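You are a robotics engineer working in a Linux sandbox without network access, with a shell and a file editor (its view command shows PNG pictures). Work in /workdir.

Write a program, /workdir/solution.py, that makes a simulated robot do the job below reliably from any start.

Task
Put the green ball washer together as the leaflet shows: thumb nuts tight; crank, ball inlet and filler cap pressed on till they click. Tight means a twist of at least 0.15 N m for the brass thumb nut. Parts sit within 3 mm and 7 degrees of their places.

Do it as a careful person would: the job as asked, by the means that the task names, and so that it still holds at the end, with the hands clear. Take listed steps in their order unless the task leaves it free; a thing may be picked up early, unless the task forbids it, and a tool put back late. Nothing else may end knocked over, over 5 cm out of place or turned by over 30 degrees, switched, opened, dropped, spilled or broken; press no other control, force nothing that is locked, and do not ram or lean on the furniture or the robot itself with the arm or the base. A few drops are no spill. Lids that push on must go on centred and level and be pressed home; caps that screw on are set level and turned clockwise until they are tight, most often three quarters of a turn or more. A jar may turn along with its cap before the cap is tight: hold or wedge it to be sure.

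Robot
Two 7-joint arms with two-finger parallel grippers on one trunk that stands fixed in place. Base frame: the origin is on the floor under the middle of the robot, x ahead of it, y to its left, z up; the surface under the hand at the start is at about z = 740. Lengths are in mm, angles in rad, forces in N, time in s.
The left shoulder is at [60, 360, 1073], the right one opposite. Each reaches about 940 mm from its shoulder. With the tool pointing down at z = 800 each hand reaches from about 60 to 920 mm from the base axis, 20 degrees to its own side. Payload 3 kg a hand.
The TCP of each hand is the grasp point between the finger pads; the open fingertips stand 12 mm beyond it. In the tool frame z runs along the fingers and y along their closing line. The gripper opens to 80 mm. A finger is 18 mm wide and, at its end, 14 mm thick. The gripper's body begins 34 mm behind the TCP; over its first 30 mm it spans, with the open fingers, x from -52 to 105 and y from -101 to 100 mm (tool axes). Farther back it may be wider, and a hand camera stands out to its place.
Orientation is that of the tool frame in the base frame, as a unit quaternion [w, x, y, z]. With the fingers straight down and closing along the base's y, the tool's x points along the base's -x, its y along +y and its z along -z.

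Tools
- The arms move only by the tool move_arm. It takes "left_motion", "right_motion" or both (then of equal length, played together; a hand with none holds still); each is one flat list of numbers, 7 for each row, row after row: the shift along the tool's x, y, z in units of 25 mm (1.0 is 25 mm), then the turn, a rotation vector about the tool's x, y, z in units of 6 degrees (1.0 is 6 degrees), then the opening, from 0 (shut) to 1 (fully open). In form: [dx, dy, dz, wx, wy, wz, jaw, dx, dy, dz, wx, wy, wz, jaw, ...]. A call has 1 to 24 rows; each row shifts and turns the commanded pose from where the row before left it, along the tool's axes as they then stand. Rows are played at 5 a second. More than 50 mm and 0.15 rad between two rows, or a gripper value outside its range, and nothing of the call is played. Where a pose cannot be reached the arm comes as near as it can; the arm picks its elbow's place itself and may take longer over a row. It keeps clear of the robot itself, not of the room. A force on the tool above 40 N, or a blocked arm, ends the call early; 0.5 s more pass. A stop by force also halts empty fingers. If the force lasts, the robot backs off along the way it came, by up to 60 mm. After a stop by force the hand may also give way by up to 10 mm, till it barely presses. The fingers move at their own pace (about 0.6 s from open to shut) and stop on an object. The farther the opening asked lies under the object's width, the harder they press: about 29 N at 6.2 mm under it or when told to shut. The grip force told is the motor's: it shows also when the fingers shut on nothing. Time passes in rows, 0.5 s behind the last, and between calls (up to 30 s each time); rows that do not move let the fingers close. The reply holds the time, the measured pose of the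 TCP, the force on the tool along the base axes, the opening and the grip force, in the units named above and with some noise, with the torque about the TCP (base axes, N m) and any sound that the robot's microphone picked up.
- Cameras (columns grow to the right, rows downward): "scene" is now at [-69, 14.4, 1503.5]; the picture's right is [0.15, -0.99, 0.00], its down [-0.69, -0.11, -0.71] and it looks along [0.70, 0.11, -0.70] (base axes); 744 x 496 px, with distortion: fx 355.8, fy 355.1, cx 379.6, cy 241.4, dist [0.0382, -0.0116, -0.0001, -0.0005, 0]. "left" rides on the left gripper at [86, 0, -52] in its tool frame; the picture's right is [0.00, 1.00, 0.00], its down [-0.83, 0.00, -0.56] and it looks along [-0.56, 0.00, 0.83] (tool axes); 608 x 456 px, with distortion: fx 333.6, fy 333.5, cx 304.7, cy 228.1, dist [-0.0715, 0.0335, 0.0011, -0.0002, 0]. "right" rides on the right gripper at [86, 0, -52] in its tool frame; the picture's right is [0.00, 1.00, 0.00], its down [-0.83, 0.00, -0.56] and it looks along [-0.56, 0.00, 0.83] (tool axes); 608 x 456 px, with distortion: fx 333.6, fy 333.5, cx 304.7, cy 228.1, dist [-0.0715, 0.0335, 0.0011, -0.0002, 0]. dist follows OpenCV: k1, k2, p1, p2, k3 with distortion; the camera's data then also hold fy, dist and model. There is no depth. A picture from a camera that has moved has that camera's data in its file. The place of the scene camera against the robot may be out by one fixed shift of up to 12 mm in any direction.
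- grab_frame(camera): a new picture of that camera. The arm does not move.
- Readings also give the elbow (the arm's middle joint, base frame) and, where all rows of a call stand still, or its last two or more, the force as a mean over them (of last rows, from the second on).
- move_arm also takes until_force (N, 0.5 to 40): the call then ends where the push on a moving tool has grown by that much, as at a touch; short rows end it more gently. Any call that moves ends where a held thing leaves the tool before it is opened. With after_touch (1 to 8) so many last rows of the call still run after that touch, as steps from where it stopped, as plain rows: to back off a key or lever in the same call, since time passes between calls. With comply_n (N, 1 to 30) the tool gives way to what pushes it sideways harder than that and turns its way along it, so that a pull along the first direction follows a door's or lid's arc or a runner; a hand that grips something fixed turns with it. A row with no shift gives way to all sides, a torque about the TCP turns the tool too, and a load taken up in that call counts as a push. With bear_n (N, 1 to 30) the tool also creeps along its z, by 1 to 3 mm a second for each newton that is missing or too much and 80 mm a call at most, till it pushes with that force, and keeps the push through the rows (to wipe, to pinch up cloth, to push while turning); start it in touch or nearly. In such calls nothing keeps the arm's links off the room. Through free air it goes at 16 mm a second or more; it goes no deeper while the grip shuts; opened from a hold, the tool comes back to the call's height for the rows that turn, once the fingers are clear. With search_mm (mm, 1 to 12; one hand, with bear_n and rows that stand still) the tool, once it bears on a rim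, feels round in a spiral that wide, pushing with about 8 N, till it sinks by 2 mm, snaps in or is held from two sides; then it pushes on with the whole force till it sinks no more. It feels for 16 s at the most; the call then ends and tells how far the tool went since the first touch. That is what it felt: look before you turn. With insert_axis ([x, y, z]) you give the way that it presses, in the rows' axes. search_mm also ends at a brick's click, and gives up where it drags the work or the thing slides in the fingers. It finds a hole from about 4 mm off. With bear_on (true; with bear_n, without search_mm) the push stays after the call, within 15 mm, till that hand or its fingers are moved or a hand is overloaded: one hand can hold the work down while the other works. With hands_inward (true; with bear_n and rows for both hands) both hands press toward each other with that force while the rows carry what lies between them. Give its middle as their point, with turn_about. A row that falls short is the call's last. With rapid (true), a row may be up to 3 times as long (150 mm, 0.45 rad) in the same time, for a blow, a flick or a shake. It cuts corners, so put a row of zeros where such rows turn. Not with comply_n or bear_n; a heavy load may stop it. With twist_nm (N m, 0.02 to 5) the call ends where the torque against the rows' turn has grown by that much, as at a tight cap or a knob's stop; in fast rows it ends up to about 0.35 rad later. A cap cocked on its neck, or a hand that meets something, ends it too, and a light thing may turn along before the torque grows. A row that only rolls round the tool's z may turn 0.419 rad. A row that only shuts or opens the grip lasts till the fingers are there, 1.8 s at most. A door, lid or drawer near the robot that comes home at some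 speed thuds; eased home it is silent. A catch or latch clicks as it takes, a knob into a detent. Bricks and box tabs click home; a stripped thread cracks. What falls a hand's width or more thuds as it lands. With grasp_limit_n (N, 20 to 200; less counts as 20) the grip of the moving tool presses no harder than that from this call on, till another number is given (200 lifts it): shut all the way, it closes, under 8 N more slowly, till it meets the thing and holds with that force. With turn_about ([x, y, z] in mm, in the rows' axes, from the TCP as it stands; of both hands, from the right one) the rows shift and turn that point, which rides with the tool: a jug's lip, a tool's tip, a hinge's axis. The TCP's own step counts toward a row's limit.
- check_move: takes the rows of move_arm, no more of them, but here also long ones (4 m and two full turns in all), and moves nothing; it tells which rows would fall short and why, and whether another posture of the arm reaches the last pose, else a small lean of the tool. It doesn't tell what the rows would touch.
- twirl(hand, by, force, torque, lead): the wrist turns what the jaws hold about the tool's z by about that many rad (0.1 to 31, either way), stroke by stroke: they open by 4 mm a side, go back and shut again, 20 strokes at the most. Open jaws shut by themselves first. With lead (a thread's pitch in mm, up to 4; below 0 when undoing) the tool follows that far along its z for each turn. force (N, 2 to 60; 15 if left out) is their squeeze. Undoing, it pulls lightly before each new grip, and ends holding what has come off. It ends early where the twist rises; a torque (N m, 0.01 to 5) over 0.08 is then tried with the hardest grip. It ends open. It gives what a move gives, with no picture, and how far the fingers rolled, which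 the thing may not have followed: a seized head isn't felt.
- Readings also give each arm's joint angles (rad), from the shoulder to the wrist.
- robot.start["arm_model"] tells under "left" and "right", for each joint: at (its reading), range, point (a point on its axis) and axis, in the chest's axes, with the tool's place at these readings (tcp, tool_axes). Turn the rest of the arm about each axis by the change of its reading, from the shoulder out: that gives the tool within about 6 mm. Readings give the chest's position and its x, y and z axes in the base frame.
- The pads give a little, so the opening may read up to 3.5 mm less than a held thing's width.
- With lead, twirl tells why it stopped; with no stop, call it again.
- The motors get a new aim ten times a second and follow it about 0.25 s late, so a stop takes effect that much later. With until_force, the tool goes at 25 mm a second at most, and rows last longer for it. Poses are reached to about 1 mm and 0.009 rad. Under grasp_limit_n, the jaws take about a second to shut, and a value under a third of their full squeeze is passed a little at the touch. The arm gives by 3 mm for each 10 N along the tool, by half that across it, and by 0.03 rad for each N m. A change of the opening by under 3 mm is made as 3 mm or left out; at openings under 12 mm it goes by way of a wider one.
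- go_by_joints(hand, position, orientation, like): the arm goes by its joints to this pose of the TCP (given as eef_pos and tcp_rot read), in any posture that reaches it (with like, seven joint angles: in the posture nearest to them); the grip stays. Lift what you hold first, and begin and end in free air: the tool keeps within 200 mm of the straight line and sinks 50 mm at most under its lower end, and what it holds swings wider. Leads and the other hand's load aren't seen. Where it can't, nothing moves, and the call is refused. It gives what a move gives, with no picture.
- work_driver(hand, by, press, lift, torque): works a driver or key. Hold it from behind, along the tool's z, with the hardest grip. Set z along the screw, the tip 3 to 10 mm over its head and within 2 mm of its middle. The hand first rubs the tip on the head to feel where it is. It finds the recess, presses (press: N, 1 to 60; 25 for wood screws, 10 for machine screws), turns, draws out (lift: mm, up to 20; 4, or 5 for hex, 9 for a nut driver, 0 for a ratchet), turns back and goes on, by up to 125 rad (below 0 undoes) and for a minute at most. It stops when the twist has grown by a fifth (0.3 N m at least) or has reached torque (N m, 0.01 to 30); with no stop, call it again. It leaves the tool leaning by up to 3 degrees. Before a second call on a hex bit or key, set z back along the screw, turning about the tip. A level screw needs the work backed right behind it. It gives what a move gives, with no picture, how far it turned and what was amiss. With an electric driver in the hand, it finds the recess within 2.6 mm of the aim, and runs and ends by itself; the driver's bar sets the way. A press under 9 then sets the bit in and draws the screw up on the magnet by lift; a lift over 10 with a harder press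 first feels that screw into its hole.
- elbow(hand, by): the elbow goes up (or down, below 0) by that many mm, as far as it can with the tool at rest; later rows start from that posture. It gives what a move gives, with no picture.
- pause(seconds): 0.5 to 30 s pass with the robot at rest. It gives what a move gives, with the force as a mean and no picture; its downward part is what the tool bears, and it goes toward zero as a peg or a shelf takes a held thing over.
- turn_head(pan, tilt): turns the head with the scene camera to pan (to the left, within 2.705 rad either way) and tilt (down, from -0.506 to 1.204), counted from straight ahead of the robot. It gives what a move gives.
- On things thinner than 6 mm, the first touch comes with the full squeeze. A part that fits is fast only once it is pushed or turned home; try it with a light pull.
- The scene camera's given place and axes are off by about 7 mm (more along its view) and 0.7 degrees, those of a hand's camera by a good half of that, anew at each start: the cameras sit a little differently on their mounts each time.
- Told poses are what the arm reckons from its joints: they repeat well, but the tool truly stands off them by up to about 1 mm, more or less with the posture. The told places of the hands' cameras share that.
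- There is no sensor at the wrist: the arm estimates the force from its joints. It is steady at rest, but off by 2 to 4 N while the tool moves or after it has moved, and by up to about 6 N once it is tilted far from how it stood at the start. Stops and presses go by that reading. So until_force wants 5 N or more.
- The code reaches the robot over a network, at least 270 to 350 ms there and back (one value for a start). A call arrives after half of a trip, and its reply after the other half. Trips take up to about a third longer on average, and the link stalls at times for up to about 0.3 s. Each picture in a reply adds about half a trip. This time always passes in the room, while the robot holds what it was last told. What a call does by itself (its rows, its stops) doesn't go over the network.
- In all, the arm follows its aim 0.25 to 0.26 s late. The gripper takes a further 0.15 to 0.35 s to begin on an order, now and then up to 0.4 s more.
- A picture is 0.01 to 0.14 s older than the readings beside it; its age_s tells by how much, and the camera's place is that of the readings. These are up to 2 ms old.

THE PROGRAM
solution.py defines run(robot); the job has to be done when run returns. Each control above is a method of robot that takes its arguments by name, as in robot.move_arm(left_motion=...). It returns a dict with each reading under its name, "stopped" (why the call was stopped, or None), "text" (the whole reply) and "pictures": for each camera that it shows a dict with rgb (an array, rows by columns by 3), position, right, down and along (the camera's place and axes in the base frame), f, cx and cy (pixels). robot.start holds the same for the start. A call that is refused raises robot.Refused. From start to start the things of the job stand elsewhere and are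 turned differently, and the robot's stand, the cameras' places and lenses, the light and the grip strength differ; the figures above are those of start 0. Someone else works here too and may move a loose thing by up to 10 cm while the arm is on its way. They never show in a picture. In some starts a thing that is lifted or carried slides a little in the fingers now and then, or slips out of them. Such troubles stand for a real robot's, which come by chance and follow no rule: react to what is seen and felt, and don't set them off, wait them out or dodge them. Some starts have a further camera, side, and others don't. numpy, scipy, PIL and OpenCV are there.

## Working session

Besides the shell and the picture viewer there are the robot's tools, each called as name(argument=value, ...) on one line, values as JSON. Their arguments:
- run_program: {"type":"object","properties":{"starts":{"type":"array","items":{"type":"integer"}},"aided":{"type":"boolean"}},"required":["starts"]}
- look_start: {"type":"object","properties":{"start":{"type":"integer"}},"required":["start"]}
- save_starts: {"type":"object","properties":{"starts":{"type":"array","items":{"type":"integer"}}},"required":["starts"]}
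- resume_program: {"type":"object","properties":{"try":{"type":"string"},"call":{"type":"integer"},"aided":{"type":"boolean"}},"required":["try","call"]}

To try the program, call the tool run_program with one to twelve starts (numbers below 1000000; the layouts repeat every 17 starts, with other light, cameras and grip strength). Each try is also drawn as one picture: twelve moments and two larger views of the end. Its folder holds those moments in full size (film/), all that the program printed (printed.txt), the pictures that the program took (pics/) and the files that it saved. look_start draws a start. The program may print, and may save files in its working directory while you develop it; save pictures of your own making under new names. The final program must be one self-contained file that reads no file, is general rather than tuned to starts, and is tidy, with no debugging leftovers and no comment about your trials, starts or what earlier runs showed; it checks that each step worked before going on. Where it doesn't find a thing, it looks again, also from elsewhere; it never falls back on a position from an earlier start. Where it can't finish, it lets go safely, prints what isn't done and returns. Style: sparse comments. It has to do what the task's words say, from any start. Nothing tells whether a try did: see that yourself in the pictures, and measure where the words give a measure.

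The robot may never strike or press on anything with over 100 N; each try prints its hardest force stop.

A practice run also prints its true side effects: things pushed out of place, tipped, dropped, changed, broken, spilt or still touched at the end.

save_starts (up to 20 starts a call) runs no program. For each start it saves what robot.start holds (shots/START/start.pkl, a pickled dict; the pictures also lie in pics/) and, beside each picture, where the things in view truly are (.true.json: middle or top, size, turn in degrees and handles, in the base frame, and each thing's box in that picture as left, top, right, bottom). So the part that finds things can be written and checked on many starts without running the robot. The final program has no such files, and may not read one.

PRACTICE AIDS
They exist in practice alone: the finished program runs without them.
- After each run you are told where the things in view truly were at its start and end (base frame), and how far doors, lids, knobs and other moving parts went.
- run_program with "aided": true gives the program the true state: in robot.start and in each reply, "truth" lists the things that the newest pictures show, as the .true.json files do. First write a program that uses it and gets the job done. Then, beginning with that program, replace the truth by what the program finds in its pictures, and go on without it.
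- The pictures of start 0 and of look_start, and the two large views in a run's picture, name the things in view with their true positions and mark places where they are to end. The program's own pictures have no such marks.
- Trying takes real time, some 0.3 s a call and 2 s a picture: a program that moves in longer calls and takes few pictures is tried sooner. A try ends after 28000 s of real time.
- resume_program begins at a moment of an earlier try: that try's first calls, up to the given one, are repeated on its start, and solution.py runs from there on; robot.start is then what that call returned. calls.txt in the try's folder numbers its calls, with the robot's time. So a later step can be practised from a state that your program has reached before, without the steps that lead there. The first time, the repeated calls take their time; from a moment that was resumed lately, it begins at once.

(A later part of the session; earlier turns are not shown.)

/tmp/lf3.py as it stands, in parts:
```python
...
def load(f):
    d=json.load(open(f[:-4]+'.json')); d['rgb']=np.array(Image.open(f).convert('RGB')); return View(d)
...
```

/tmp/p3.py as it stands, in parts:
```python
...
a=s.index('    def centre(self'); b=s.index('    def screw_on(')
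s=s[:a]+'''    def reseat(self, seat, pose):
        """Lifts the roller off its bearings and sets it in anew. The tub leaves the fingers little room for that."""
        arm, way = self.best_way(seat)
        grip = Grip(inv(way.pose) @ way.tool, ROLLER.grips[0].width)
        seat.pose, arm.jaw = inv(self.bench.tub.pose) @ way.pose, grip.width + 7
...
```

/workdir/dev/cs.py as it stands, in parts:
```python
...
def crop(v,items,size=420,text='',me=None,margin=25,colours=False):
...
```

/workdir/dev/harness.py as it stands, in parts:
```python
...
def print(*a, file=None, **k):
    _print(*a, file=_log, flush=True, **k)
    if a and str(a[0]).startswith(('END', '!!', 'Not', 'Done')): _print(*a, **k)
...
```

run_program(starts=[221,231,232,233,234,235,236,237,238,239,240,241])

```text
start 221: the program ran to its end; ended at 1498 s after 608 calls; force stops 0; side effects: none; picture: runs/052_start221/film.png
truly, at the start (base frame, mm): blue brush pad middle [805.0, 196.0, 770.0], turned -88.0 degrees; white lower bearing middle [603.0, -77.0, 748.0], turned -86.0 degrees; black upper bearing middle [662.0, -227.0, 756.0], turned -66.0 degrees; blue brush pad middle [902.0, 277.0, 770.0], turned -55.0 degrees; white lower bearing middle [785.0, -58.0, 748.0], turned -89.0 degrees; black upper bearing middle [825.0, -309.0, 756.0], turned -58.0 degrees; cream brush roller middle [805.0, -166.0, 772.0], turned 13.0 degrees; green washer lid middle [643.0, 258.0, 752.0], turned -91.0 degrees; white flag sign middle [799.0, 402.0, 780.0], turned -87.0 degrees; red-handled crank middle [642.0, -143.0, 750.0], turned -14.0 degrees; brass thumb nut middle [541.0, -214.0, 746.0], turned -89.0 degrees; brass thumb nut middle [586.0, -249.0, 746.0], turned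 -84.0 degrees; brass thumb nut middle [563.0, -158.0, 746.0], turned -107.0 degrees; brass thumb nut middle [601.0, -208.0, 746.0], turned -95.0 degrees; yellow ball inlet middle [590.0, 419.0, 755.0], turned -69.0 degrees; blue filler cap middle [688.0, 403.0, 750.0], turned -56.0 degrees
truly, at the end (base frame, mm): cream brush roller middle [706.0, 41.0, 807.0], turned 180.0 degrees; green washer lid middle [706.0, 52.0, 852.0], turned -90.0 degrees; white flag sign middle [712.0, 51.0, 880.0], turned -90.0 degrees; red-handled crank middle [705.0, -44.0, 786.0], turned 14.0 degrees; brass thumb nut middle [631.0, -12.0, 851.0], turned -97.0 degrees; brass thumb nut middle [781.0, -12.0, 851.0], turned -81.0 degrees; brass thumb nut middle [631.0, 114.0, 851.0], turned -111.0 degrees; brass thumb nut middle [781.0, 114.0, 851.0], turned -48.0 degrees; yellow ball inlet middle [659.0, 52.0, 854.0], turned -99.0 degrees; blue filler cap middle [761.0, 52.0, 848.0], turned 25.0 degrees
Trouble: there is no room to take the lower bearing.
Trouble: the filler cap slipped out of the fingers.
Trouble: the hand met something at the filler cap.
Trouble: the hand met something at the filler cap.
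Done: the ball washer is put together.

start 231: the program ran to its end; ended at 1254 s after 534 calls; force stops 0; side effects: none; picture: runs/052_start231/film.png
truly, at the start (base frame, mm): blue brush pad middle [869.0, 178.0, 770.0], turned -109.0 degrees; white lower bearing middle [713.0, -72.0, 748.0], turned -99.0 degrees; black upper bearing middle [717.0, -235.0, 756.0], turned -98.0 degrees; blue brush pad middle [797.0, 330.0, 770.0], turned -70.0 degrees; white lower bearing middle [722.0, -184.0, 748.0], turned -118.0 degrees; black upper bearing middle [805.0, -315.0, 756.0], turned -92.0 degrees; cream brush roller middle [823.0, -200.0, 772.0], turned -35.0 degrees; green washer lid middle [624.0, 246.0, 752.0], turned -89.0 degrees; white flag sign middle [801.0, 419.0, 780.0], turned -65.0 degrees; red-handled crank middle [635.0, -118.0, 750.0], turned -13.0 degrees; brass thumb nut middle [533.0, -165.0, 746.0], turned -80.0 degrees; brass thumb nut middle [601.0, -292.0, 746.0], turned -76.0 degrees; brass thumb nut middle [667.0, -224.0, 746.0], turned -68.0 degrees; brass thumb nut middle [581.0, -226.0, 746.0], turned -72.0 degrees; yellow ball inlet middle [629.0, 391.0, 755.0], turned -69.0 degrees; blue filler cap middle [711.0, 358.0, 750.0], turned -79.0 degrees
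truly, at the end (base frame, mm): blue brush pad middle [643.0, 48.0, 809.0], turned 91.0 degrees; cream brush roller middle [718.0, 40.0, 807.0], turned -179.0 degrees; green washer lid middle [719.0, 50.0, 852.0], turned -89.0 degrees; white flag sign middle [724.0, 50.0, 880.0], turned -89.0 degrees; red-handled crank middle [718.0, -45.0, 786.0], turned 179.0 degrees; brass thumb nut middle [792.0, 114.0, 851.0], turned -50.0 degrees; brass thumb nut middle [794.0, -12.0, 851.0], turned 81.0 degrees; brass thumb nut middle [642.0, 112.0, 851.0], turned -45.0 degrees; brass thumb nut middle [644.0, -14.0, 851.0], turned -70.0 degrees; yellow ball inlet middle [672.0, 49.0, 854.0], turned -99.0 degrees; blue filler cap middle [774.0, 51.0, 848.0], turned -108.0 degrees
Done: the ball washer is put together.

start 232: the program ran to its end; ended at 1187 s after 496 calls; force stops 0; side effects: none; picture: runs/052_start232/film.png
truly, at the start (base frame, mm): blue brush pad middle [824.0, 177.0, 770.0], turned -86.0 degrees; white lower bearing middle [824.0, -56.0, 748.0], turned -93.0 degrees; black upper bearing middle [660.0, -244.0, 756.0], turned -84.0 degrees; blue brush pad middle [874.0, 286.0, 770.0], turned -56.0 degrees; white lower bearing middle [644.0, -170.0, 748.0], turned -111.0 degrees; black upper bearing middle [778.0, -286.0, 756.0], turned -108.0 degrees; cream brush roller middle [815.0, -178.0, 772.0], turned -14.0 degrees; green washer lid middle [687.0, 215.0, 752.0], turned -87.0 degrees; white flag sign middle [825.0, 410.0, 780.0], turned -120.0 degrees; red-handled crank middle [638.0, -102.0, 750.0], turned -30.0 degrees; brass thumb nut middle [538.0, -83.0, 746.0], turned -89.0 degrees; brass thumb nut middle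 [595.0, -204.0, 746.0], turned -55.0 degrees; brass thumb nut middle [535.0, -147.0, 746.0], turned -86.0 degrees; brass thumb nut middle [636.0, -286.0, 746.0], turned -63.0 degrees; yellow ball inlet middle [573.0, 400.0, 755.0], turned -105.0 degrees; blue filler cap middle [648.0, 406.0, 750.0], turned -100.0 degrees
truly, at the end (base frame, mm): blue brush pad middle [644.0, 50.0, 809.0], turned 90.0 degrees; cream brush roller middle [719.0, 39.0, 807.0], turned 179.0 degrees; green washer lid middle [719.0, 48.0, 852.0], turned -91.0 degrees; white flag sign middle [724.0, 48.0, 880.0], turned -91.0 degrees; red-handled crank middle [716.0, -46.0, 786.0], turned 178.0 degrees; brass thumb nut middle [644.0, -13.0, 851.0], turned -97.0 degrees; brass thumb nut middle [645.0, 113.0, 851.0], turned -42.0 degrees; brass thumb nut middle [795.0, 111.0, 851.0], turned -72.0 degrees; brass thumb nut middle [794.0, -15.0, 851.0], turned -57.0 degrees; yellow ball inlet middle [672.0, 49.0, 854.0], turned -136.0 degrees; blue filler cap middle [774.0, 48.0, 848.0], turned -132.0 degrees
Done: the ball washer is put together.

start 233: the program ran to its end; ended at 1358 s after 561 calls; force stops 0; side effects: none; picture: runs/052_start233/film.png
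truly, at the start (base frame, mm): blue brush pad middle [888.0, 253.0, 770.0], turned -80.0 degrees; white lower bearing middle [857.0, 32.0, 748.0], turned -115.0 degrees; black upper bearing middle [715.0, -134.0, 756.0], turned -70.0 degrees; blue brush pad middle [829.0, 382.0, 770.0], turned -118.0 degrees; white lower bearing middle [760.0, 20.0, 748.0], turned -72.0 degrees; black upper bearing middle [684.0, -182.0, 756.0], turned -87.0 degrees; cream brush roller middle [822.0, -113.0, 772.0], turned -25.0 degrees; green washer lid middle [681.0, 335.0, 752.0], turned -91.0 degrees; white flag sign middle [799.0, 516.0, 780.0], turned -111.0 degrees; red-handled crank middle [598.0, -11.0, 750.0], turned -31.0 degrees; brass thumb nut middle [587.0, -116.0, 746.0], turned -70.0 degrees; brass thumb nut middle [664.0, -235.0, 746.0], turned -112.0 degrees; brass thumb nut middle [650.0, -110.0, 746.0], turned -97.0 degrees; brass thumb nut middle [610.0, -177.0, 746.0], turned -110.0 degrees; yellow ball inlet middle [588.0, 467.0, 755.0], turned -94.0 degrees; blue filler cap middle [662.0, 449.0, 750.0], turned -109.0 degrees
truly, at the end (base frame, mm): cream brush roller middle [720.0, 143.0, 807.0], turned 180.0 degrees; green washer lid middle [720.0, 154.0, 852.0], turned -90.0 degrees; white flag sign middle [726.0, 153.0, 880.0], turned -90.0 degrees; red-handled crank middle [719.0, 58.0, 786.0], turned 174.0 degrees; brass thumb nut middle [645.0, 217.0, 851.0], turned -57.0 degrees; brass thumb nut middle [794.0, 91.0, 851.0], turned -97.0 degrees; brass thumb nut middle [795.0, 217.0, 851.0], turned 124.0 degrees; brass thumb nut middle [644.0, 91.0, 851.0], turned -111.0 degrees; yellow ball inlet middle [673.0, 154.0, 854.0], turned -125.0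 degrees; blue filler cap middle [775.0, 153.0, 848.0], turned -140.0 degrees
Trouble: the fingers missed the crank.
Done: the ball washer is put together.

start 234: the program ran to its end; ended at 1217 s after 546 calls; force stops 0; side effects: none; picture: runs/052_start234/film.png
truly, at the start (base frame, mm): blue brush pad middle [882.0, 211.0, 770.0], turned -99.0 degrees; white lower bearing middle [704.0, -115.0, 748.0], turned -87.0 degrees; black upper bearing middle [709.0, -206.0, 756.0], turned -114.0 degrees; blue brush pad middle [792.0, 210.0, 770.0], turned -117.0 degrees; white lower bearing middle [713.0, -146.0, 748.0], turned -91.0 degrees; black upper bearing middle [696.0, -336.0, 756.0], turned -64.0 degrees; cream brush roller middle [823.0, -164.0, 772.0], turned 20.0 degrees; green washer lid middle [660.0, 219.0, 752.0], turned -85.0 degrees; white flag sign middle [795.0, 432.0, 780.0], turned -94.0 degrees; red-handled crank middle [629.0, -110.0, 750.0], turned 3.0 degrees; brass thumb nut middle [528.0, -158.0, 746.0], turned -87.0 degrees; brass thumb nut middle [568.0, -287.0, 746.0], turned -119.0 degrees; brass thumb nut middle [579.0, -190.0, 746.0], turned -77.0 degrees; brass thumb nut middle [639.0, -274.0, 746.0], turned -90.0 degrees; yellow ball inlet middle [721.0, 446.0, 755.0], turned -87.0 degrees; blue filler cap middle [809.0, 327.0, 750.0], turned -116.0 degrees
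truly, at the end (base frame, mm): blue brush pad middle [644.0, 50.0, 809.0], turned 90.0 degrees; cream brush roller middle [718.0, 40.0, 807.0], turned 180.0 degrees; green washer lid middle [719.0, 49.0, 852.0], turned -90.0 degrees; white flag sign middle [726.0, 50.0, 880.0], turned -90.0 degrees; red-handled crank middle [718.0, -45.0, 786.0], turned 172.0 degrees; brass thumb nut middle [644.0, 113.0, 851.0], turned -88.0 degrees; brass thumb nut middle [794.0, 113.0, 851.0], turned -101.0 degrees; brass thumb nut middle [643.0, -13.0, 851.0], turned -82.0 degrees; brass thumb nut middle [793.0, -13.0, 851.0], turned -104.0 degrees; yellow ball inlet middle [672.0, 49.0, 854.0], turned -118.0 degrees; blue filler cap middle [774.0, 49.0, 848.0], turned -132.0 degrees
Done: the ball washer is put together.

start 235: the program ran to its end; ended at 1328 s after 538 calls; force stops 0; side effects: none; picture: runs/052_start235/film.png
truly, at the start (base frame, mm): blue brush pad middle [839.0, 268.0, 770.0], turned -106.0 degrees; white lower bearing middle [805.0, 45.0, 748.0], turned -58.0 degrees; black upper bearing middle [657.0, -136.0, 756.0], turned -115.0 degrees; blue brush pad middle [844.0, 435.0, 770.0], turned -107.0 degrees; white lower bearing middle [720.0, -83.0, 748.0], turned -102.0 degrees; black upper bearing middle [712.0, -158.0, 756.0], turned -90.0 degrees; cream brush roller middle [789.0, -107.0, 772.0], turned -4.0 degrees; green washer lid middle [698.0, 336.0, 752.0], turned -93.0 degrees; white flag sign middle [766.0, 505.0, 780.0], turned -105.0 degrees; red-handled crank middle [586.0, -46.0, 750.0], turned 1.0 degrees; brass thumb nut middle [657.0, -7.0, 746.0], turned -85.0 degrees; brass thumb nut middle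 [580.0, -118.0, 746.0], turned -69.0 degrees; brass thumb nut middle [662.0, -54.0, 746.0], turned -69.0 degrees; brass thumb nut middle [564.0, -183.0, 746.0], turned -61.0 degrees; yellow ball inlet middle [627.0, 514.0, 755.0], turned -71.0 degrees; blue filler cap middle [703.0, 455.0, 750.0], turned -89.0 degrees
truly, at the end (base frame, mm): blue brush pad middle [640.0, 152.0, 809.0], turned 89.0 degrees; cream brush roller middle [716.0, 140.0, 807.0], turned 179.0 degrees; green washer lid middle [716.0, 152.0, 852.0], turned -90.0 degrees; white flag sign middle [723.0, 151.0, 880.0], turned -90.0 degrees; red-handled crank middle [715.0, 55.0, 786.0], turned 167.0 degrees; brass thumb nut middle [790.0, 88.0, 851.0], turned -160.0 degrees; brass thumb nut middle [641.0, 215.0, 851.0], turned -57.0 degrees; brass thumb nut middle [791.0, 214.0, 851.0], turned -70.0 degrees; brass thumb nut middle [640.0, 89.0, 851.0], turned -72.0 degrees; yellow ball inlet middle [669.0, 152.0, 854.0], turned -101.0 degrees; blue filler cap middle [771.0, 152.0, 848.0], turned -119.0 degrees; wooden sign holder middle [766.0, 505.0, 750.0], turned -105.0 degrees
Trouble: the brush pad slipped out of the fingers.
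Done: the ball washer is put together.

start 236: the program ran to its end; ended at 1430 s after 678 calls; force stops 0; side effects: none; picture: runs/052_start236/film.png
truly, at the start (base frame, mm): blue brush pad middle [827.0, 184.0, 770.0], turned -62.0 degrees; white lower bearing middle [768.0, -56.0, 748.0], turned -104.0 degrees; black upper bearing middle [696.0, -224.0, 756.0], turned -88.0 degrees; blue brush pad middle [829.0, 299.0, 770.0], turned -99.0 degrees; white lower bearing middle [703.0, -112.0, 748.0], turned -80.0 degrees; black upper bearing middle [702.0, -279.0, 756.0], turned -95.0 degrees; cream brush roller middle [820.0, -184.0, 772.0], turned 9.0 degrees; green washer lid middle [675.0, 233.0, 752.0], turned -85.0 degrees; white flag sign middle [776.0, 416.0, 780.0], turned -81.0 degrees; red-handled crank middle [586.0, -125.0, 750.0], turned -31.0 degrees; brass thumb nut middle [593.0, -197.0, 746.0], turned -107.0 degrees; brass thumb nut middle [653.0, -323.0, 746.0], turned -124.0 degrees; brass thumb nut middle [673.0, -170.0, 746.0], turned -82.0 degrees; brass thumb nut middle [543.0, -277.0, 746.0], turned -78.0 degrees; yellow ball inlet middle [609.0, 376.0, 755.0], turned -51.0 degrees; blue filler cap middle [697.0, 385.0, 750.0], turned -57.0 degrees
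truly, at the end (base frame, mm): blue brush pad middle [644.0, 47.0, 809.0], turned 90.0 degrees; white lower bearing middle [719.0, 101.0, 800.0], turned -89.0 degrees; black upper bearing middle [720.0, -4.0, 824.0], turned -89.0 degrees; blue brush pad middle [795.0, 49.0, 809.0], turned -89.0 degrees; white lower bearing middle [720.0, -4.0, 800.0], turned -89.0 degrees; black upper bearing middle [719.0, 101.0, 824.0], turned -89.0 degrees; cream brush roller middle [719.0, 38.0, 807.0], turned -180.0 degrees; green washer lid middle [720.0, 49.0, 852.0], turned -89.0 degrees; white flag sign middle [725.0, 49.0, 880.0], turned 91.0 degrees; red-handled crank middle [719.0, -47.0, 786.0], turned 178.0 degrees; brass thumb nut middle [645.0, -16.0, 851.0], turned -94.0 degrees; brass thumb nut middle [795.0, -13.0, 851.0], turned -96.0 degrees; brass thumb nut middle [643.0, 110.0, 851.0], turned -82.0 degrees; brass thumb nut middle [793.0, 113.0, 851.0], turned -53.0 degrees; yellow ball inlet middle [673.0, 48.0, 854.0], turned -80.0 degrees; blue filler cap middle [775.0, 50.0, 848.0], turned -86.0 degrees
Trouble: the thumb nut slipped out of the fingers.
Trouble: the sign slipped out of the fingers.
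Done: the ball washer is put together.

start 237: the program ran to its end; ended at 1194 s after 498 calls; force stops 0; side effects: none; picture: runs/052_start237/film.png
truly, at the start (base frame, mm): blue brush pad middle [883.0, 207.0, 770.0], turned -96.0 degrees; white lower bearing middle [581.0, -15.0, 748.0], turned -92.0 degrees; black upper bearing middle [788.0, -134.0, 756.0], turned -67.0 degrees; blue brush pad middle [856.0, 280.0, 770.0], turned -112.0 degrees; white lower bearing middle [727.0, -140.0, 748.0], turned -69.0 degrees; black upper bearing middle [701.0, -281.0, 756.0], turned -59.0 degrees; cream brush roller middle [806.0, -245.0, 772.0], turned -18.0 degrees; green washer lid middle [698.0, 224.0, 752.0], turned -84.0 degrees; white flag sign middle [791.0, 390.0, 780.0], turned -59.0 degrees; red-handled crank middle [581.0, -86.0, 750.0], turned -24.0 degrees; brass thumb nut middle [652.0, -92.0, 746.0], turned -75.0 degrees; brass thumb nut middle [547.0, -173.0, 746.0], turned -84.0 degrees; brass thumb nut middle [602.0, -196.0, 746.0], turned -57.0 degrees; brass thumb nut middle [598.0, -286.0, 746.0], turned -57.0 degrees; yellow ball inlet middle [581.0, 404.0, 755.0], turned -92.0 degrees; blue filler cap middle [717.0, 429.0, 750.0], turned -91.0 degrees
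truly, at the end (base frame, mm): cream brush roller middle [720.0, 39.0, 807.0], turned -179.0 degrees; green washer lid middle [719.0, 51.0, 852.0], turned -90.0 degrees; white flag sign middle [726.0, 51.0, 880.0], turned -90.0 degrees; red-handled crank middle [721.0, -46.0, 786.0], turned 7.0 degrees; brass thumb nut middle [794.0, 113.0, 851.0], turned -156.0 degrees; brass thumb nut middle [644.0, 113.0, 851.0], turned -88.0 degrees; brass thumb nut middle [644.0, -13.0, 851.0], turned -57.0 degrees; brass thumb nut middle [794.0, -13.0, 851.0], turned 77.0 degrees; yellow ball inlet middle [672.0, 50.0, 854.0], turned -122.0 degrees; blue filler cap middle [774.0, 51.0, 848.0], turned -135.0 degrees
Trouble: the thumb nut has shifted in the fingers.
Done: the ball washer is put together.

start 238: the program ran to its end; ended at 1737 s after 684 calls; force stops 0; side effects: none; picture: runs/052_start238/film.png
truly, at the start (base frame, mm): blue brush pad middle [805.0, 196.0, 770.0], turned -88.0 degrees; white lower bearing middle [603.0, -77.0, 748.0], turned -86.0 degrees; black upper bearing middle [662.0, -227.0, 756.0], turned -66.0 degrees; blue brush pad middle [902.0, 277.0, 770.0], turned -55.0 degrees; white lower bearing middle [785.0, -58.0, 748.0], turned -89.0 degrees; black upper bearing middle [825.0, -309.0, 756.0], turned -58.0 degrees; cream brush roller middle [805.0, -166.0, 772.0], turned 13.0 degrees; green washer lid middle [643.0, 258.0, 752.0], turned -91.0 degrees; white flag sign middle [799.0, 402.0, 780.0], turned -87.0 degrees; red-handled crank middle [642.0, -143.0, 750.0], turned -14.0 degrees; brass thumb nut middle [541.0, -214.0, 746.0], turned -89.0 degrees; brass thumb nut middle [586.0, -249.0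, 746.0], turned -84.0 degrees; brass thumb nut middle [563.0, -158.0, 746.0], turned -107.0 degrees; brass thumb nut middle [601.0, -208.0, 746.0], turned -95.0 degrees; yellow ball inlet middle [590.0, 419.0, 755.0], turned -69.0 degrees; blue filler cap middle [688.0, 403.0, 750.0], turned -56.0 degrees
truly, at the end (base frame, mm): cream brush roller middle [719.0, 39.0, 807.0], turned -179.0 degrees; green washer lid middle [718.0, 50.0, 852.0], turned -89.0 degrees; white flag sign middle [723.0, 50.0, 880.0], turned -89.0 degrees; red-handled crank middle [721.0, -46.0, 786.0], turned 6.0 degrees; brass thumb nut middle [645.0, -16.0, 851.0], turned -95.0 degrees; brass thumb nut middle [795.0, -11.0, 851.0], turned 166.0 degrees; brass thumb nut middle [641.0, 110.0, 851.0], turned -117.0 degrees; brass thumb nut middle [791.0, 114.0, 851.0], turned -54.0 degrees; yellow ball inlet middle [671.0, 49.0, 854.0], turned -111.0 degrees; blue filler cap middle [773.0, 51.0, 848.0], turned -180.0 degrees
Trouble: there is no room to take the lower bearing.
Trouble: the fingers missed the lower bearing.
Trouble: the crank does not go in.
Trouble: the thumb nut slipped out of the fingers.
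Trouble: the thumb nut finds no thread, so it is upside down.
Trouble: the arm is at the ends of its joints.
Trouble: the arm is at the ends of its joints.
Trouble: the filler cap slipped out of the fingers.
Trouble: the ball inlet slipped out of the fingers.
Done: the ball washer is put together.

start 239: the program ran to its end; ended at 1221 s after 540 calls; force stops 0; side effects: none; picture: runs/052_start239/film.png
truly, at the start (base frame, mm): blue brush pad middle [877.0, 169.0, 770.0], turned -96.0 degrees; white lower bearing middle [659.0, -81.0, 748.0], turned -62.0 degrees; black upper bearing middle [660.0, -266.0, 756.0], turned -126.0 degrees; blue brush pad middle [878.0, 291.0, 770.0], turned -78.0 degrees; white lower bearing middle [686.0, -185.0, 748.0], turned -78.0 degrees; black upper bearing middle [764.0, -255.0, 756.0], turned -92.0 degrees; cream brush roller middle [841.0, -225.0, 772.0], turned 3.0 degrees; green washer lid middle [694.0, 253.0, 752.0], turned -92.0 degrees; white flag sign middle [825.0, 429.0, 780.0], turned -61.0 degrees; red-handled crank middle [566.0, -126.0, 750.0], turned -29.0 degrees; brass thumb nut middle [587.0, -208.0, 746.0], turned -86.0 degrees; brass thumb nut middle [554.0, -291.0, 746.0], turned -68.0 degrees; brass thumb nut middle [633.0, -200.0, 746.0], turned -102.0 degrees; brass thumb nut middle [766.0, -219.0, 746.0], turned -79.0 degrees; yellow ball inlet middle [620.0, 387.0, 755.0], turned -59.0 degrees; blue filler cap middle [734.0, 405.0, 750.0], turned -64.0 degrees
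truly, at the end (base frame, mm): blue brush pad middle [644.0, 49.0, 809.0], turned 90.0 degrees; cream brush roller middle [719.0, 38.0, 807.0], turned 179.0 degrees; green washer lid middle [719.0, 48.0, 852.0], turned -90.0 degrees; white flag sign middle [725.0, 48.0, 880.0], turned -90.0 degrees; red-handled crank middle [718.0, -47.0, 786.0], turned 175.0 degrees; brass thumb nut middle [645.0, 112.0, 851.0], turned -86.0 degrees; brass thumb nut middle [795.0, 111.0, 851.0], turned -41.0 degrees; brass thumb nut middle [644.0, -14.0, 851.0], turned -98.0 degrees; brass thumb nut middle [794.0, -15.0, 851.0], turned -88.0 degrees; yellow ball inlet middle [672.0, 48.0, 854.0], turned -88.0 degrees; blue filler cap middle [774.0, 48.0, 848.0], turned -94.0 degrees
Trouble: the fingers missed the crank.
Done: the ball washer is put together.

start 240: the program ran to its end; ended at 1371 s after 589 calls; force stops 0; side effects: none; picture: runs/052_start240/film.png
truly, at the start (base frame, mm): blue brush pad middle [777.0, 226.0, 770.0], turned -106.0 degrees; white lower bearing middle [674.0, -105.0, 748.0], turned -86.0 degrees; black upper bearing middle [808.0, -115.0, 756.0], turned -107.0 degrees; blue brush pad middle [840.0, 238.0, 770.0], turned -106.0 degrees; white lower bearing middle [822.0, -73.0, 748.0], turned -56.0 degrees; black upper bearing middle [662.0, -205.0, 756.0], turned -94.0 degrees; cream brush roller middle [800.0, -220.0, 772.0], turned -11.0 degrees; green washer lid middle [647.0, 237.0, 752.0], turned -94.0 degrees; white flag sign middle [895.0, 401.0, 780.0], turned -121.0 degrees; red-handled crank middle [594.0, -93.0, 750.0], turned 26.0 degrees; brass thumb nut middle [586.0, -218.0, 746.0], turned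 -95.0 degrees; brass thumb nut middle [570.0, -274.0, 746.0], turned -108.0 degrees; brass thumb nut middle [557.0, -179.0, 746.0], turned -96.0 degrees; brass thumb nut middle [639.0, -266.0, 746.0], turned -101.0 degrees; yellow ball inlet middle [560.0, 406.0, 755.0], turned -100.0 degrees; blue filler cap middle [719.0, 402.0, 750.0], turned -123.0 degrees
truly, at the end (base frame, mm): cream brush roller middle [719.0, 38.0, 807.0], turned 180.0 degrees; green washer lid middle [719.0, 49.0, 852.0], turned -90.0 degrees; white flag sign middle [725.0, 48.0, 880.0], turned -90.0 degrees; red-handled crank middle [718.0, -47.0, 786.0], turned 140.0 degrees; brass thumb nut middle [645.0, 112.0, 851.0], turned -87.0 degrees; brass thumb nut middle [795.0, 112.0, 851.0], turned -98.0 degrees; brass thumb nut middle [644.0, -14.0, 851.0], turned -104.0 degrees; brass thumb nut middle [794.0, -14.0, 851.0], turned -104.0 degrees; yellow ball inlet middle [672.0, 49.0, 854.0], turned -131.0 degrees
Trouble: the fingers missed the lower bearing.
Done: the ball washer is put together.

start 241: the program ran to its end; ended at 1237 s after 551 calls; force stops 0; side effects: none; picture: runs/052_start241/film.png
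truly, at the start (base frame, mm): blue brush pad middle [775.0, 264.0, 770.0], turned -105.0 degrees; white lower bearing middle [781.0, -70.0, 748.0], turned -118.0 degrees; black upper bearing middle [639.0, -186.0, 756.0], turned -111.0 degrees; blue brush pad middle [820.0, 325.0, 770.0], turned -93.0 degrees; white lower bearing middle [694.0, -204.0, 748.0], turned -79.0 degrees; black upper bearing middle [717.0, -258.0, 756.0], turned -64.0 degrees; cream brush roller middle [792.0, -183.0, 772.0], turned 5.0 degrees; green washer lid middle [649.0, 236.0, 752.0], turned -87.0 degrees; white flag sign middle [883.0, 338.0, 780.0], turned -105.0 degrees; red-handled crank middle [584.0, -96.0, 750.0], turned 17.0 degrees; brass thumb nut middle [576.0, -217.0, 746.0], turned -118.0 degrees; brass thumb nut middle [618.0, -325.0, 746.0], turned -89.0 degrees; brass thumb nut middle [670.0, -124.0, 746.0], turned -110.0 degrees; brass thumb nut middle [640.0, -269.0, 746.0], turned -70.0 degrees; yellow ball inlet middle [612.0, 393.0, 755.0], turned -97.0 degrees; blue filler cap middle [775.0, 402.0, 750.0], turned -92.0 degrees
truly, at the end (base frame, mm): cream brush roller middle [717.0, 39.0, 807.0], turned -179.0 degrees; green washer lid middle [716.0, 49.0, 852.0], turned -89.0 degrees; white flag sign middle [721.0, 49.0, 880.0], turned -88.0 degrees; red-handled crank middle [719.0, -46.0, 786.0], turned 8.0 degrees; brass thumb nut middle [643.0, -16.0, 851.0], turned -122.0 degrees; brass thumb nut middle [640.0, 110.0, 851.0], turned -75.0 degrees; brass thumb nut middle [790.0, 114.0, 851.0], turned 169.0 degrees; brass thumb nut middle [793.0, -11.0, 851.0], turned -72.0 degrees; yellow ball inlet middle [669.0, 48.0, 854.0], turned -126.0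 degrees
Done: the ball washer is put together.
```

```bash
cd /workdir; cmp solution.py dev/solution_final2.py && echo same; grep -n "SIGN\|make_sign" src/*.py; grep -n "def make_sign" -A22 src/b_models.py; grep -n "^class Kind" -A60 src/d_kit.py; ls runs/052_start236/film; cp runs/052_start236/film.png v/a.png
```

```text
same
src/b_models.py:109:def make_sign():
src/d_kit.py:155:    s = make_sign()
src/d_kit.py:164:PAD, ROLLER, CRANK, LID, SIGN = pad_kind(), roller_kind(), crank_kind(), lid_kind(), sign_kind()
src/d_kit.py:173:PARTS = (LID, ROLLER, SIGN, CRANK, INLET, PAD, CAP, NUT, UPPER, LOWER)
src/d_kit.py:195:        Seat('sign', SIGN, shift(5.95, 0, 104.8), 20, short=12),
src/e_find.py:139:        reach = np.array([width, height]) / 2 + extent * (0.4 if kind in (CRANK, SIGN) else 0.15)
src/g_bench.py:341:            if thing.kind is SIGN:
src/i_job.py:98:        sag, skew = 1.5 if thing.kind is ROLLER else 0.03, 2 if thing.kind in (PAD, SIGN) else 0.3
109:def make_sign():
110-    s = Solid(2.0, 0.85)
111-    s.box(-2, 2, -29.7, 29.7, 0, 69.9, PALE)
112-    s.mark([(3.5, 44.5), (-18, 54), (3.5, 63.4)], -2.1, ALONG_X, side=-1, colour=RED)
113-    return s.finish()
114-
115-
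116-def make_rest(colour, *boxes):
117-    s = Solid(4.0)
118-    for box in boxes:
119-        s.box(*box, colour, edges=False)
120-    return s.finish()
121-
122-
123-def make_leaflet():
124-    s = Solid(8.0)
125-    s.box(0, 4, -210, 210, 0, 302, PALE, T=ry(25), edges=False)
126-    s.mark([(-210, 0), (210, 0), (210, 302), (-210, 302)], 0, ry(25) @ ALONG_X, side=-1)
127-    return s.finish()
128-
129-
130-def make_finger():
131-    """What a finger may hide, with y counted from its pad's face."""
11:class Kind:
12-    """A sort of part: its shape, how it may lie (the usual way first) and how it is held.
13-
14-    grips are sure enough to fit it with; spare grips only serve to move it or turn it over;
15-    alike are the turns that make no difference; a two-faced part looks much the same upside down.
16-    """
17-
18-    def __init__(self, name, solid, count=0, stands=(), grips=(), spare=(), alike=(UPRIGHT,), two_faced=False):
19-        self.name, self.solid, self.count, self.two_faced = name, solid, count, two_faced
20-        self.stands, self.grips, self.spare, self.alike = stands, grips, spare, alike
21-        self.flip = shift(*solid.middle) @ rx(180) @ shift(*-solid.middle)
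22-
23-    @cached_property
24-    def skewed(self):
25-        """For each way to lie, grips from all sides that serve to get it into the open."""
26-        grips = []
27-        for stand, _, rest in self.stands:
28-            corners = apply(stand, self.solid.corners)
29-            for yaw in self.headings(stand, 7.5) if rest is None else ():
30-                low, high = (f(corners @ rz(yaw)[:3, :3], 0) for f in (np.min, np.max))
31-                at, width = inv(stand) @ rz(yaw) @ shift(*(low + high)[:2] / 2), high[1] - low[1]
32-                grips += [Grip(grip.pose, width, grip.cost + 12, stand[2, :3])
33-                          for grip in from_above(high[2] / 2 - 4, width, [0], spread(48, 8), at) if width < 68]
34-        return grips
35-
36-    def headings(self, pose, step):
37-        """The headings in which it looks different when it lies like that."""
38-        up = pose[2, :3]
39-        return np.arange(0, 360 / sum(up @ T[:3, :3] @ up > 0.999 for T in self.alike), step)
40-
41-    def spins(self, pose):
42-        return len(self.headings(pose, 30)) > 1
43-
44-    def nearest(self, pose, other):
45-        """Of the poses that look the same as this one, the one nearest to the other."""
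46-        return min((pose @ T for T in self.alike), key=lambda T: angle(T, other))
47-
48-    def same_way_up(self, pose, other):
49-        return pose @ self.flip if self.two_faced and pose[:3, 2] @ other[:3, 2] < -0.3 else pose
50-
51-
52-class Thing:
53-    """A thing on the table; its state is 'fixed', 'loose', 'held', 'seated' or 'lost'.
54-
55-    range is the least distance it was seen from (more, if only in part), share the part of its edges last found.
56-    """
57-
58-    def __init__(self, kind, pose, state, rest=None):
59-        self.kind, self.pose, self.state, self.rest = kind, pose, state, rest
60-        self.range, self.share = np.inf, 0.0
61-
62-    @property
63-    def middle(self):
64-        return apply(self.pose, self.kind.solid.middle)
65-
66-
67-class Grip:
68-    """The tool's pose on a part, the width between the fingers, and how much the grip is shunned.
69-
70-    In a skewed grip the part may turn as the fingers close; it must lie with a certain side up.
71-    """
00_0s.png
01_36s.png
02_101s.png
03_149s.png
04_213s.png
05_342s.png
06_477s.png
07_731s.png
08_856s.png
09_1002s.png
10_1233s.png
11_1430s.png
```

View /workdir/v/a.png

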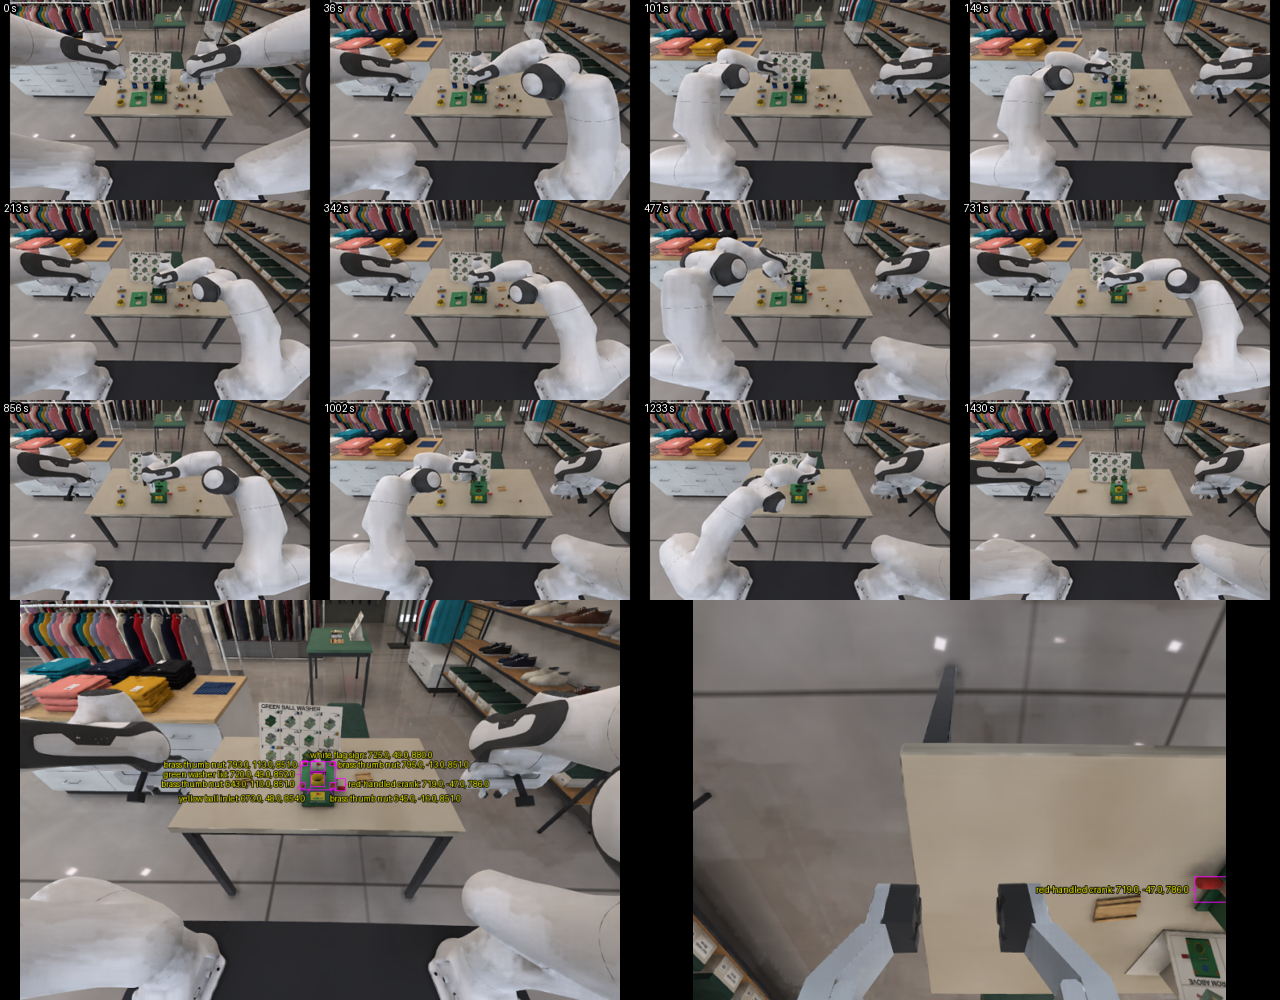

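```bash
cd /workdir && sed -n 150,163p src/d_kit.py; cat runs/052_start236/printed.txt; cat > /tmp/sg.py <<'E'
import glob,json,numpy as np
from PIL import Image,ImageDraw
fs=sorted(f for f in glob.glob('/workdir/runs/052_start236/pics/*.png') if 'scene' not in f and 'side' not in f)
print(len(fs), [f.split('/')[-1][:-4] for f in fs[-45:]])
sel=fs[-42:]
m=Image.new('RGB',(6*304,7*228))
for i,f in enumerate(sel):
    im=Image.open(f).convert('RGB').resize((304,228)); ImageDraw.Draw(im).text((3,3),f.split('/')[-1][:-4],fill=(255,0,0)); m.paste(im,(304*(i%6),228*(i//6)))
m.save('/workdir/v/a.png')
E
python3 /tmp/sg.py
```

```text
    grips = from_above(8, 70.6, (0, 180), spread(10, 10), shift(6)) + from_above(8, 14, (90, -90), [0], shift(6))
    return Kind('lid', s, 1, lying(s, GREEN), grips)


def sign_kind():
    s = make_sign()
    grips = from_above(50, 60, (0, 180), spread(40, 10)) + from_above(50, 4, (90, -90), cost=4) + all_round(s, 60, shift(z=48))
    return Kind('sign', s, 1, [Stand(shift(z=5), WOOD, STAND), *lying(s, PALE, ry(90), ry(-90))[1:]], grips)


CRADLE = Kind('cradle', make_rest(WOOD, (-33, 33, -41, 41, 0, 5), (15, 23, -41, 41, 5, 11), (-23, -15, -41, 41, 5, 11)))
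STAND = Kind('stand', make_rest(WOOD, (-20, 20, -40, 40, 0, 5), (2.5, 9, -40, 40, 5, 22), (-9, -2.5, -40, 40, 5, 22)))
TUB = Kind('tub', make_tub(), grips=from_above(89, 11, (90, -90), [0], shift(-85)))
LEAFLET = Kind('leaflet', make_leaflet())
Trouble: the thumb nut slipped out of the fingers.
Trouble: the sign slipped out of the fingers.
Done: the ball washer is put together.
116 ['338_right', '342_right', '344_right', '348_right', '350_right', '354_right', '364_right', '367_right', '448_right', '452_left', '456_left', '458_left', '461_left', '469_left', '473_left', '520_left', '524_right', '528_right', '530_right', '533_right', '541_right', '545_left', '652_left', '655_left', '659_left', '661_left', '664_left', '675_left', '679_left', '683_left', '685_left', '688_left', '697_left', '700_left', '704_left', '706_left', '710_left', '713_left', '715_left', '717_left', '719_left', '724_left', '726_left', '729_left', '736_left']
```

View /workdir/v/a.png

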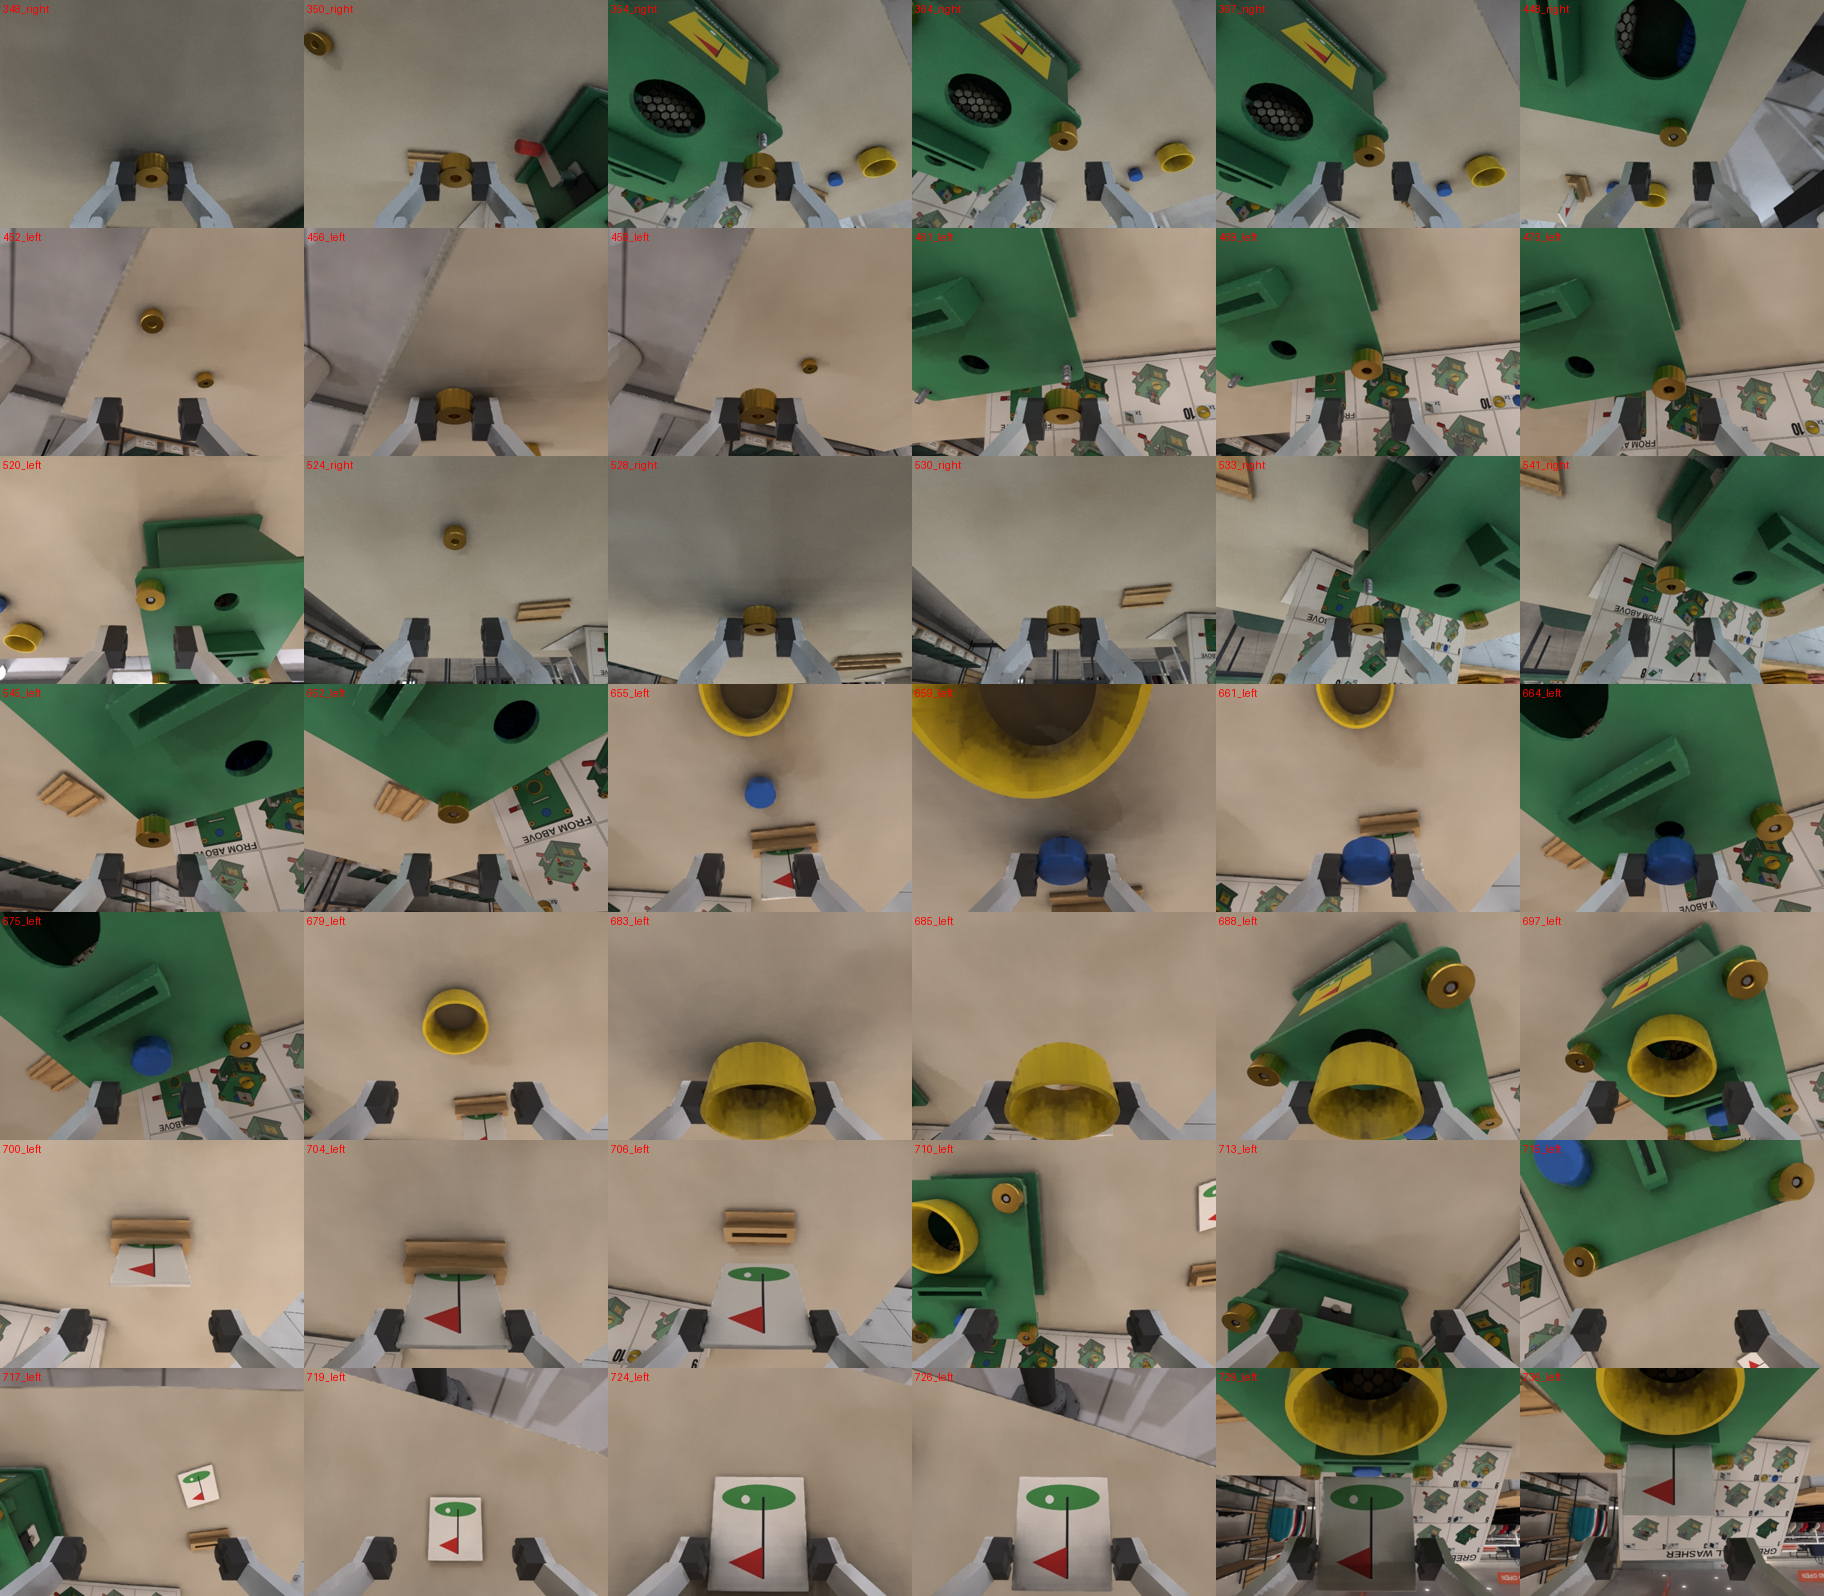

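```bash
cd /workdir && cat > /tmp/sg2.py <<'E'
import glob,json,numpy as np
from PIL import Image,ImageDraw
S={231:(801,419,-65),232:(825,410,-120),233:(799,516,-111),234:(795,432,-94),235:(766,505,-105),236:(776,416,-81),237:(791,390,-59),238:(799,402,-87),239:(825,429,-61),240:(895,401,-121),241:(883,338,-105)}
out=[]
for s,(x,y,a) in S.items():
    p=np.array([x,y,785.]); n=np.array([np.cos(np.radians(a+90)),np.sin(np.radians(a+90)),0])
    fs=sorted(f for f in glob.glob(f'/workdir/runs/052_start{s}/pics/*.json') if 'scene' not in f and 'side' not in f)[:-8]
    for f in fs:
        d=json.load(open(f)); c=np.array(d['position']); v=p-c; z=v@d['along']
        if z<30: continue
        u,w=d['f']*(v@d['right'])/z+d['cx'], d['f']*(v@d['down'])/z+d['cy']
        back=-(v@n)/np.linalg.norm(v)
        if 30<u<578 and 30<w<330 and back>0.25: out.append((back/np.linalg.norm(v),f,u,w,z,s))
out.sort(reverse=True); print(len(out))
m=Image.new('RGB',(1200,600))
for i,(b,f,u,w,z,s) in enumerate(out[:8]):
    r=333*70/z; im=Image.open(f[:-5]+'.png').convert('RGB').crop((u-r,w-r,u+r,w+r)).resize((300,300),Image.BICUBIC)
    ImageDraw.Draw(im).text((3,3),f'{s} '+f.split('/')[-1][:-5],fill=(255,0,0)); m.paste(im,(300*(i%4),300*(i//4)))
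m.save('/workdir/v/a.png')
E
python3 /tmp/sg2.py
```

```text
0
```

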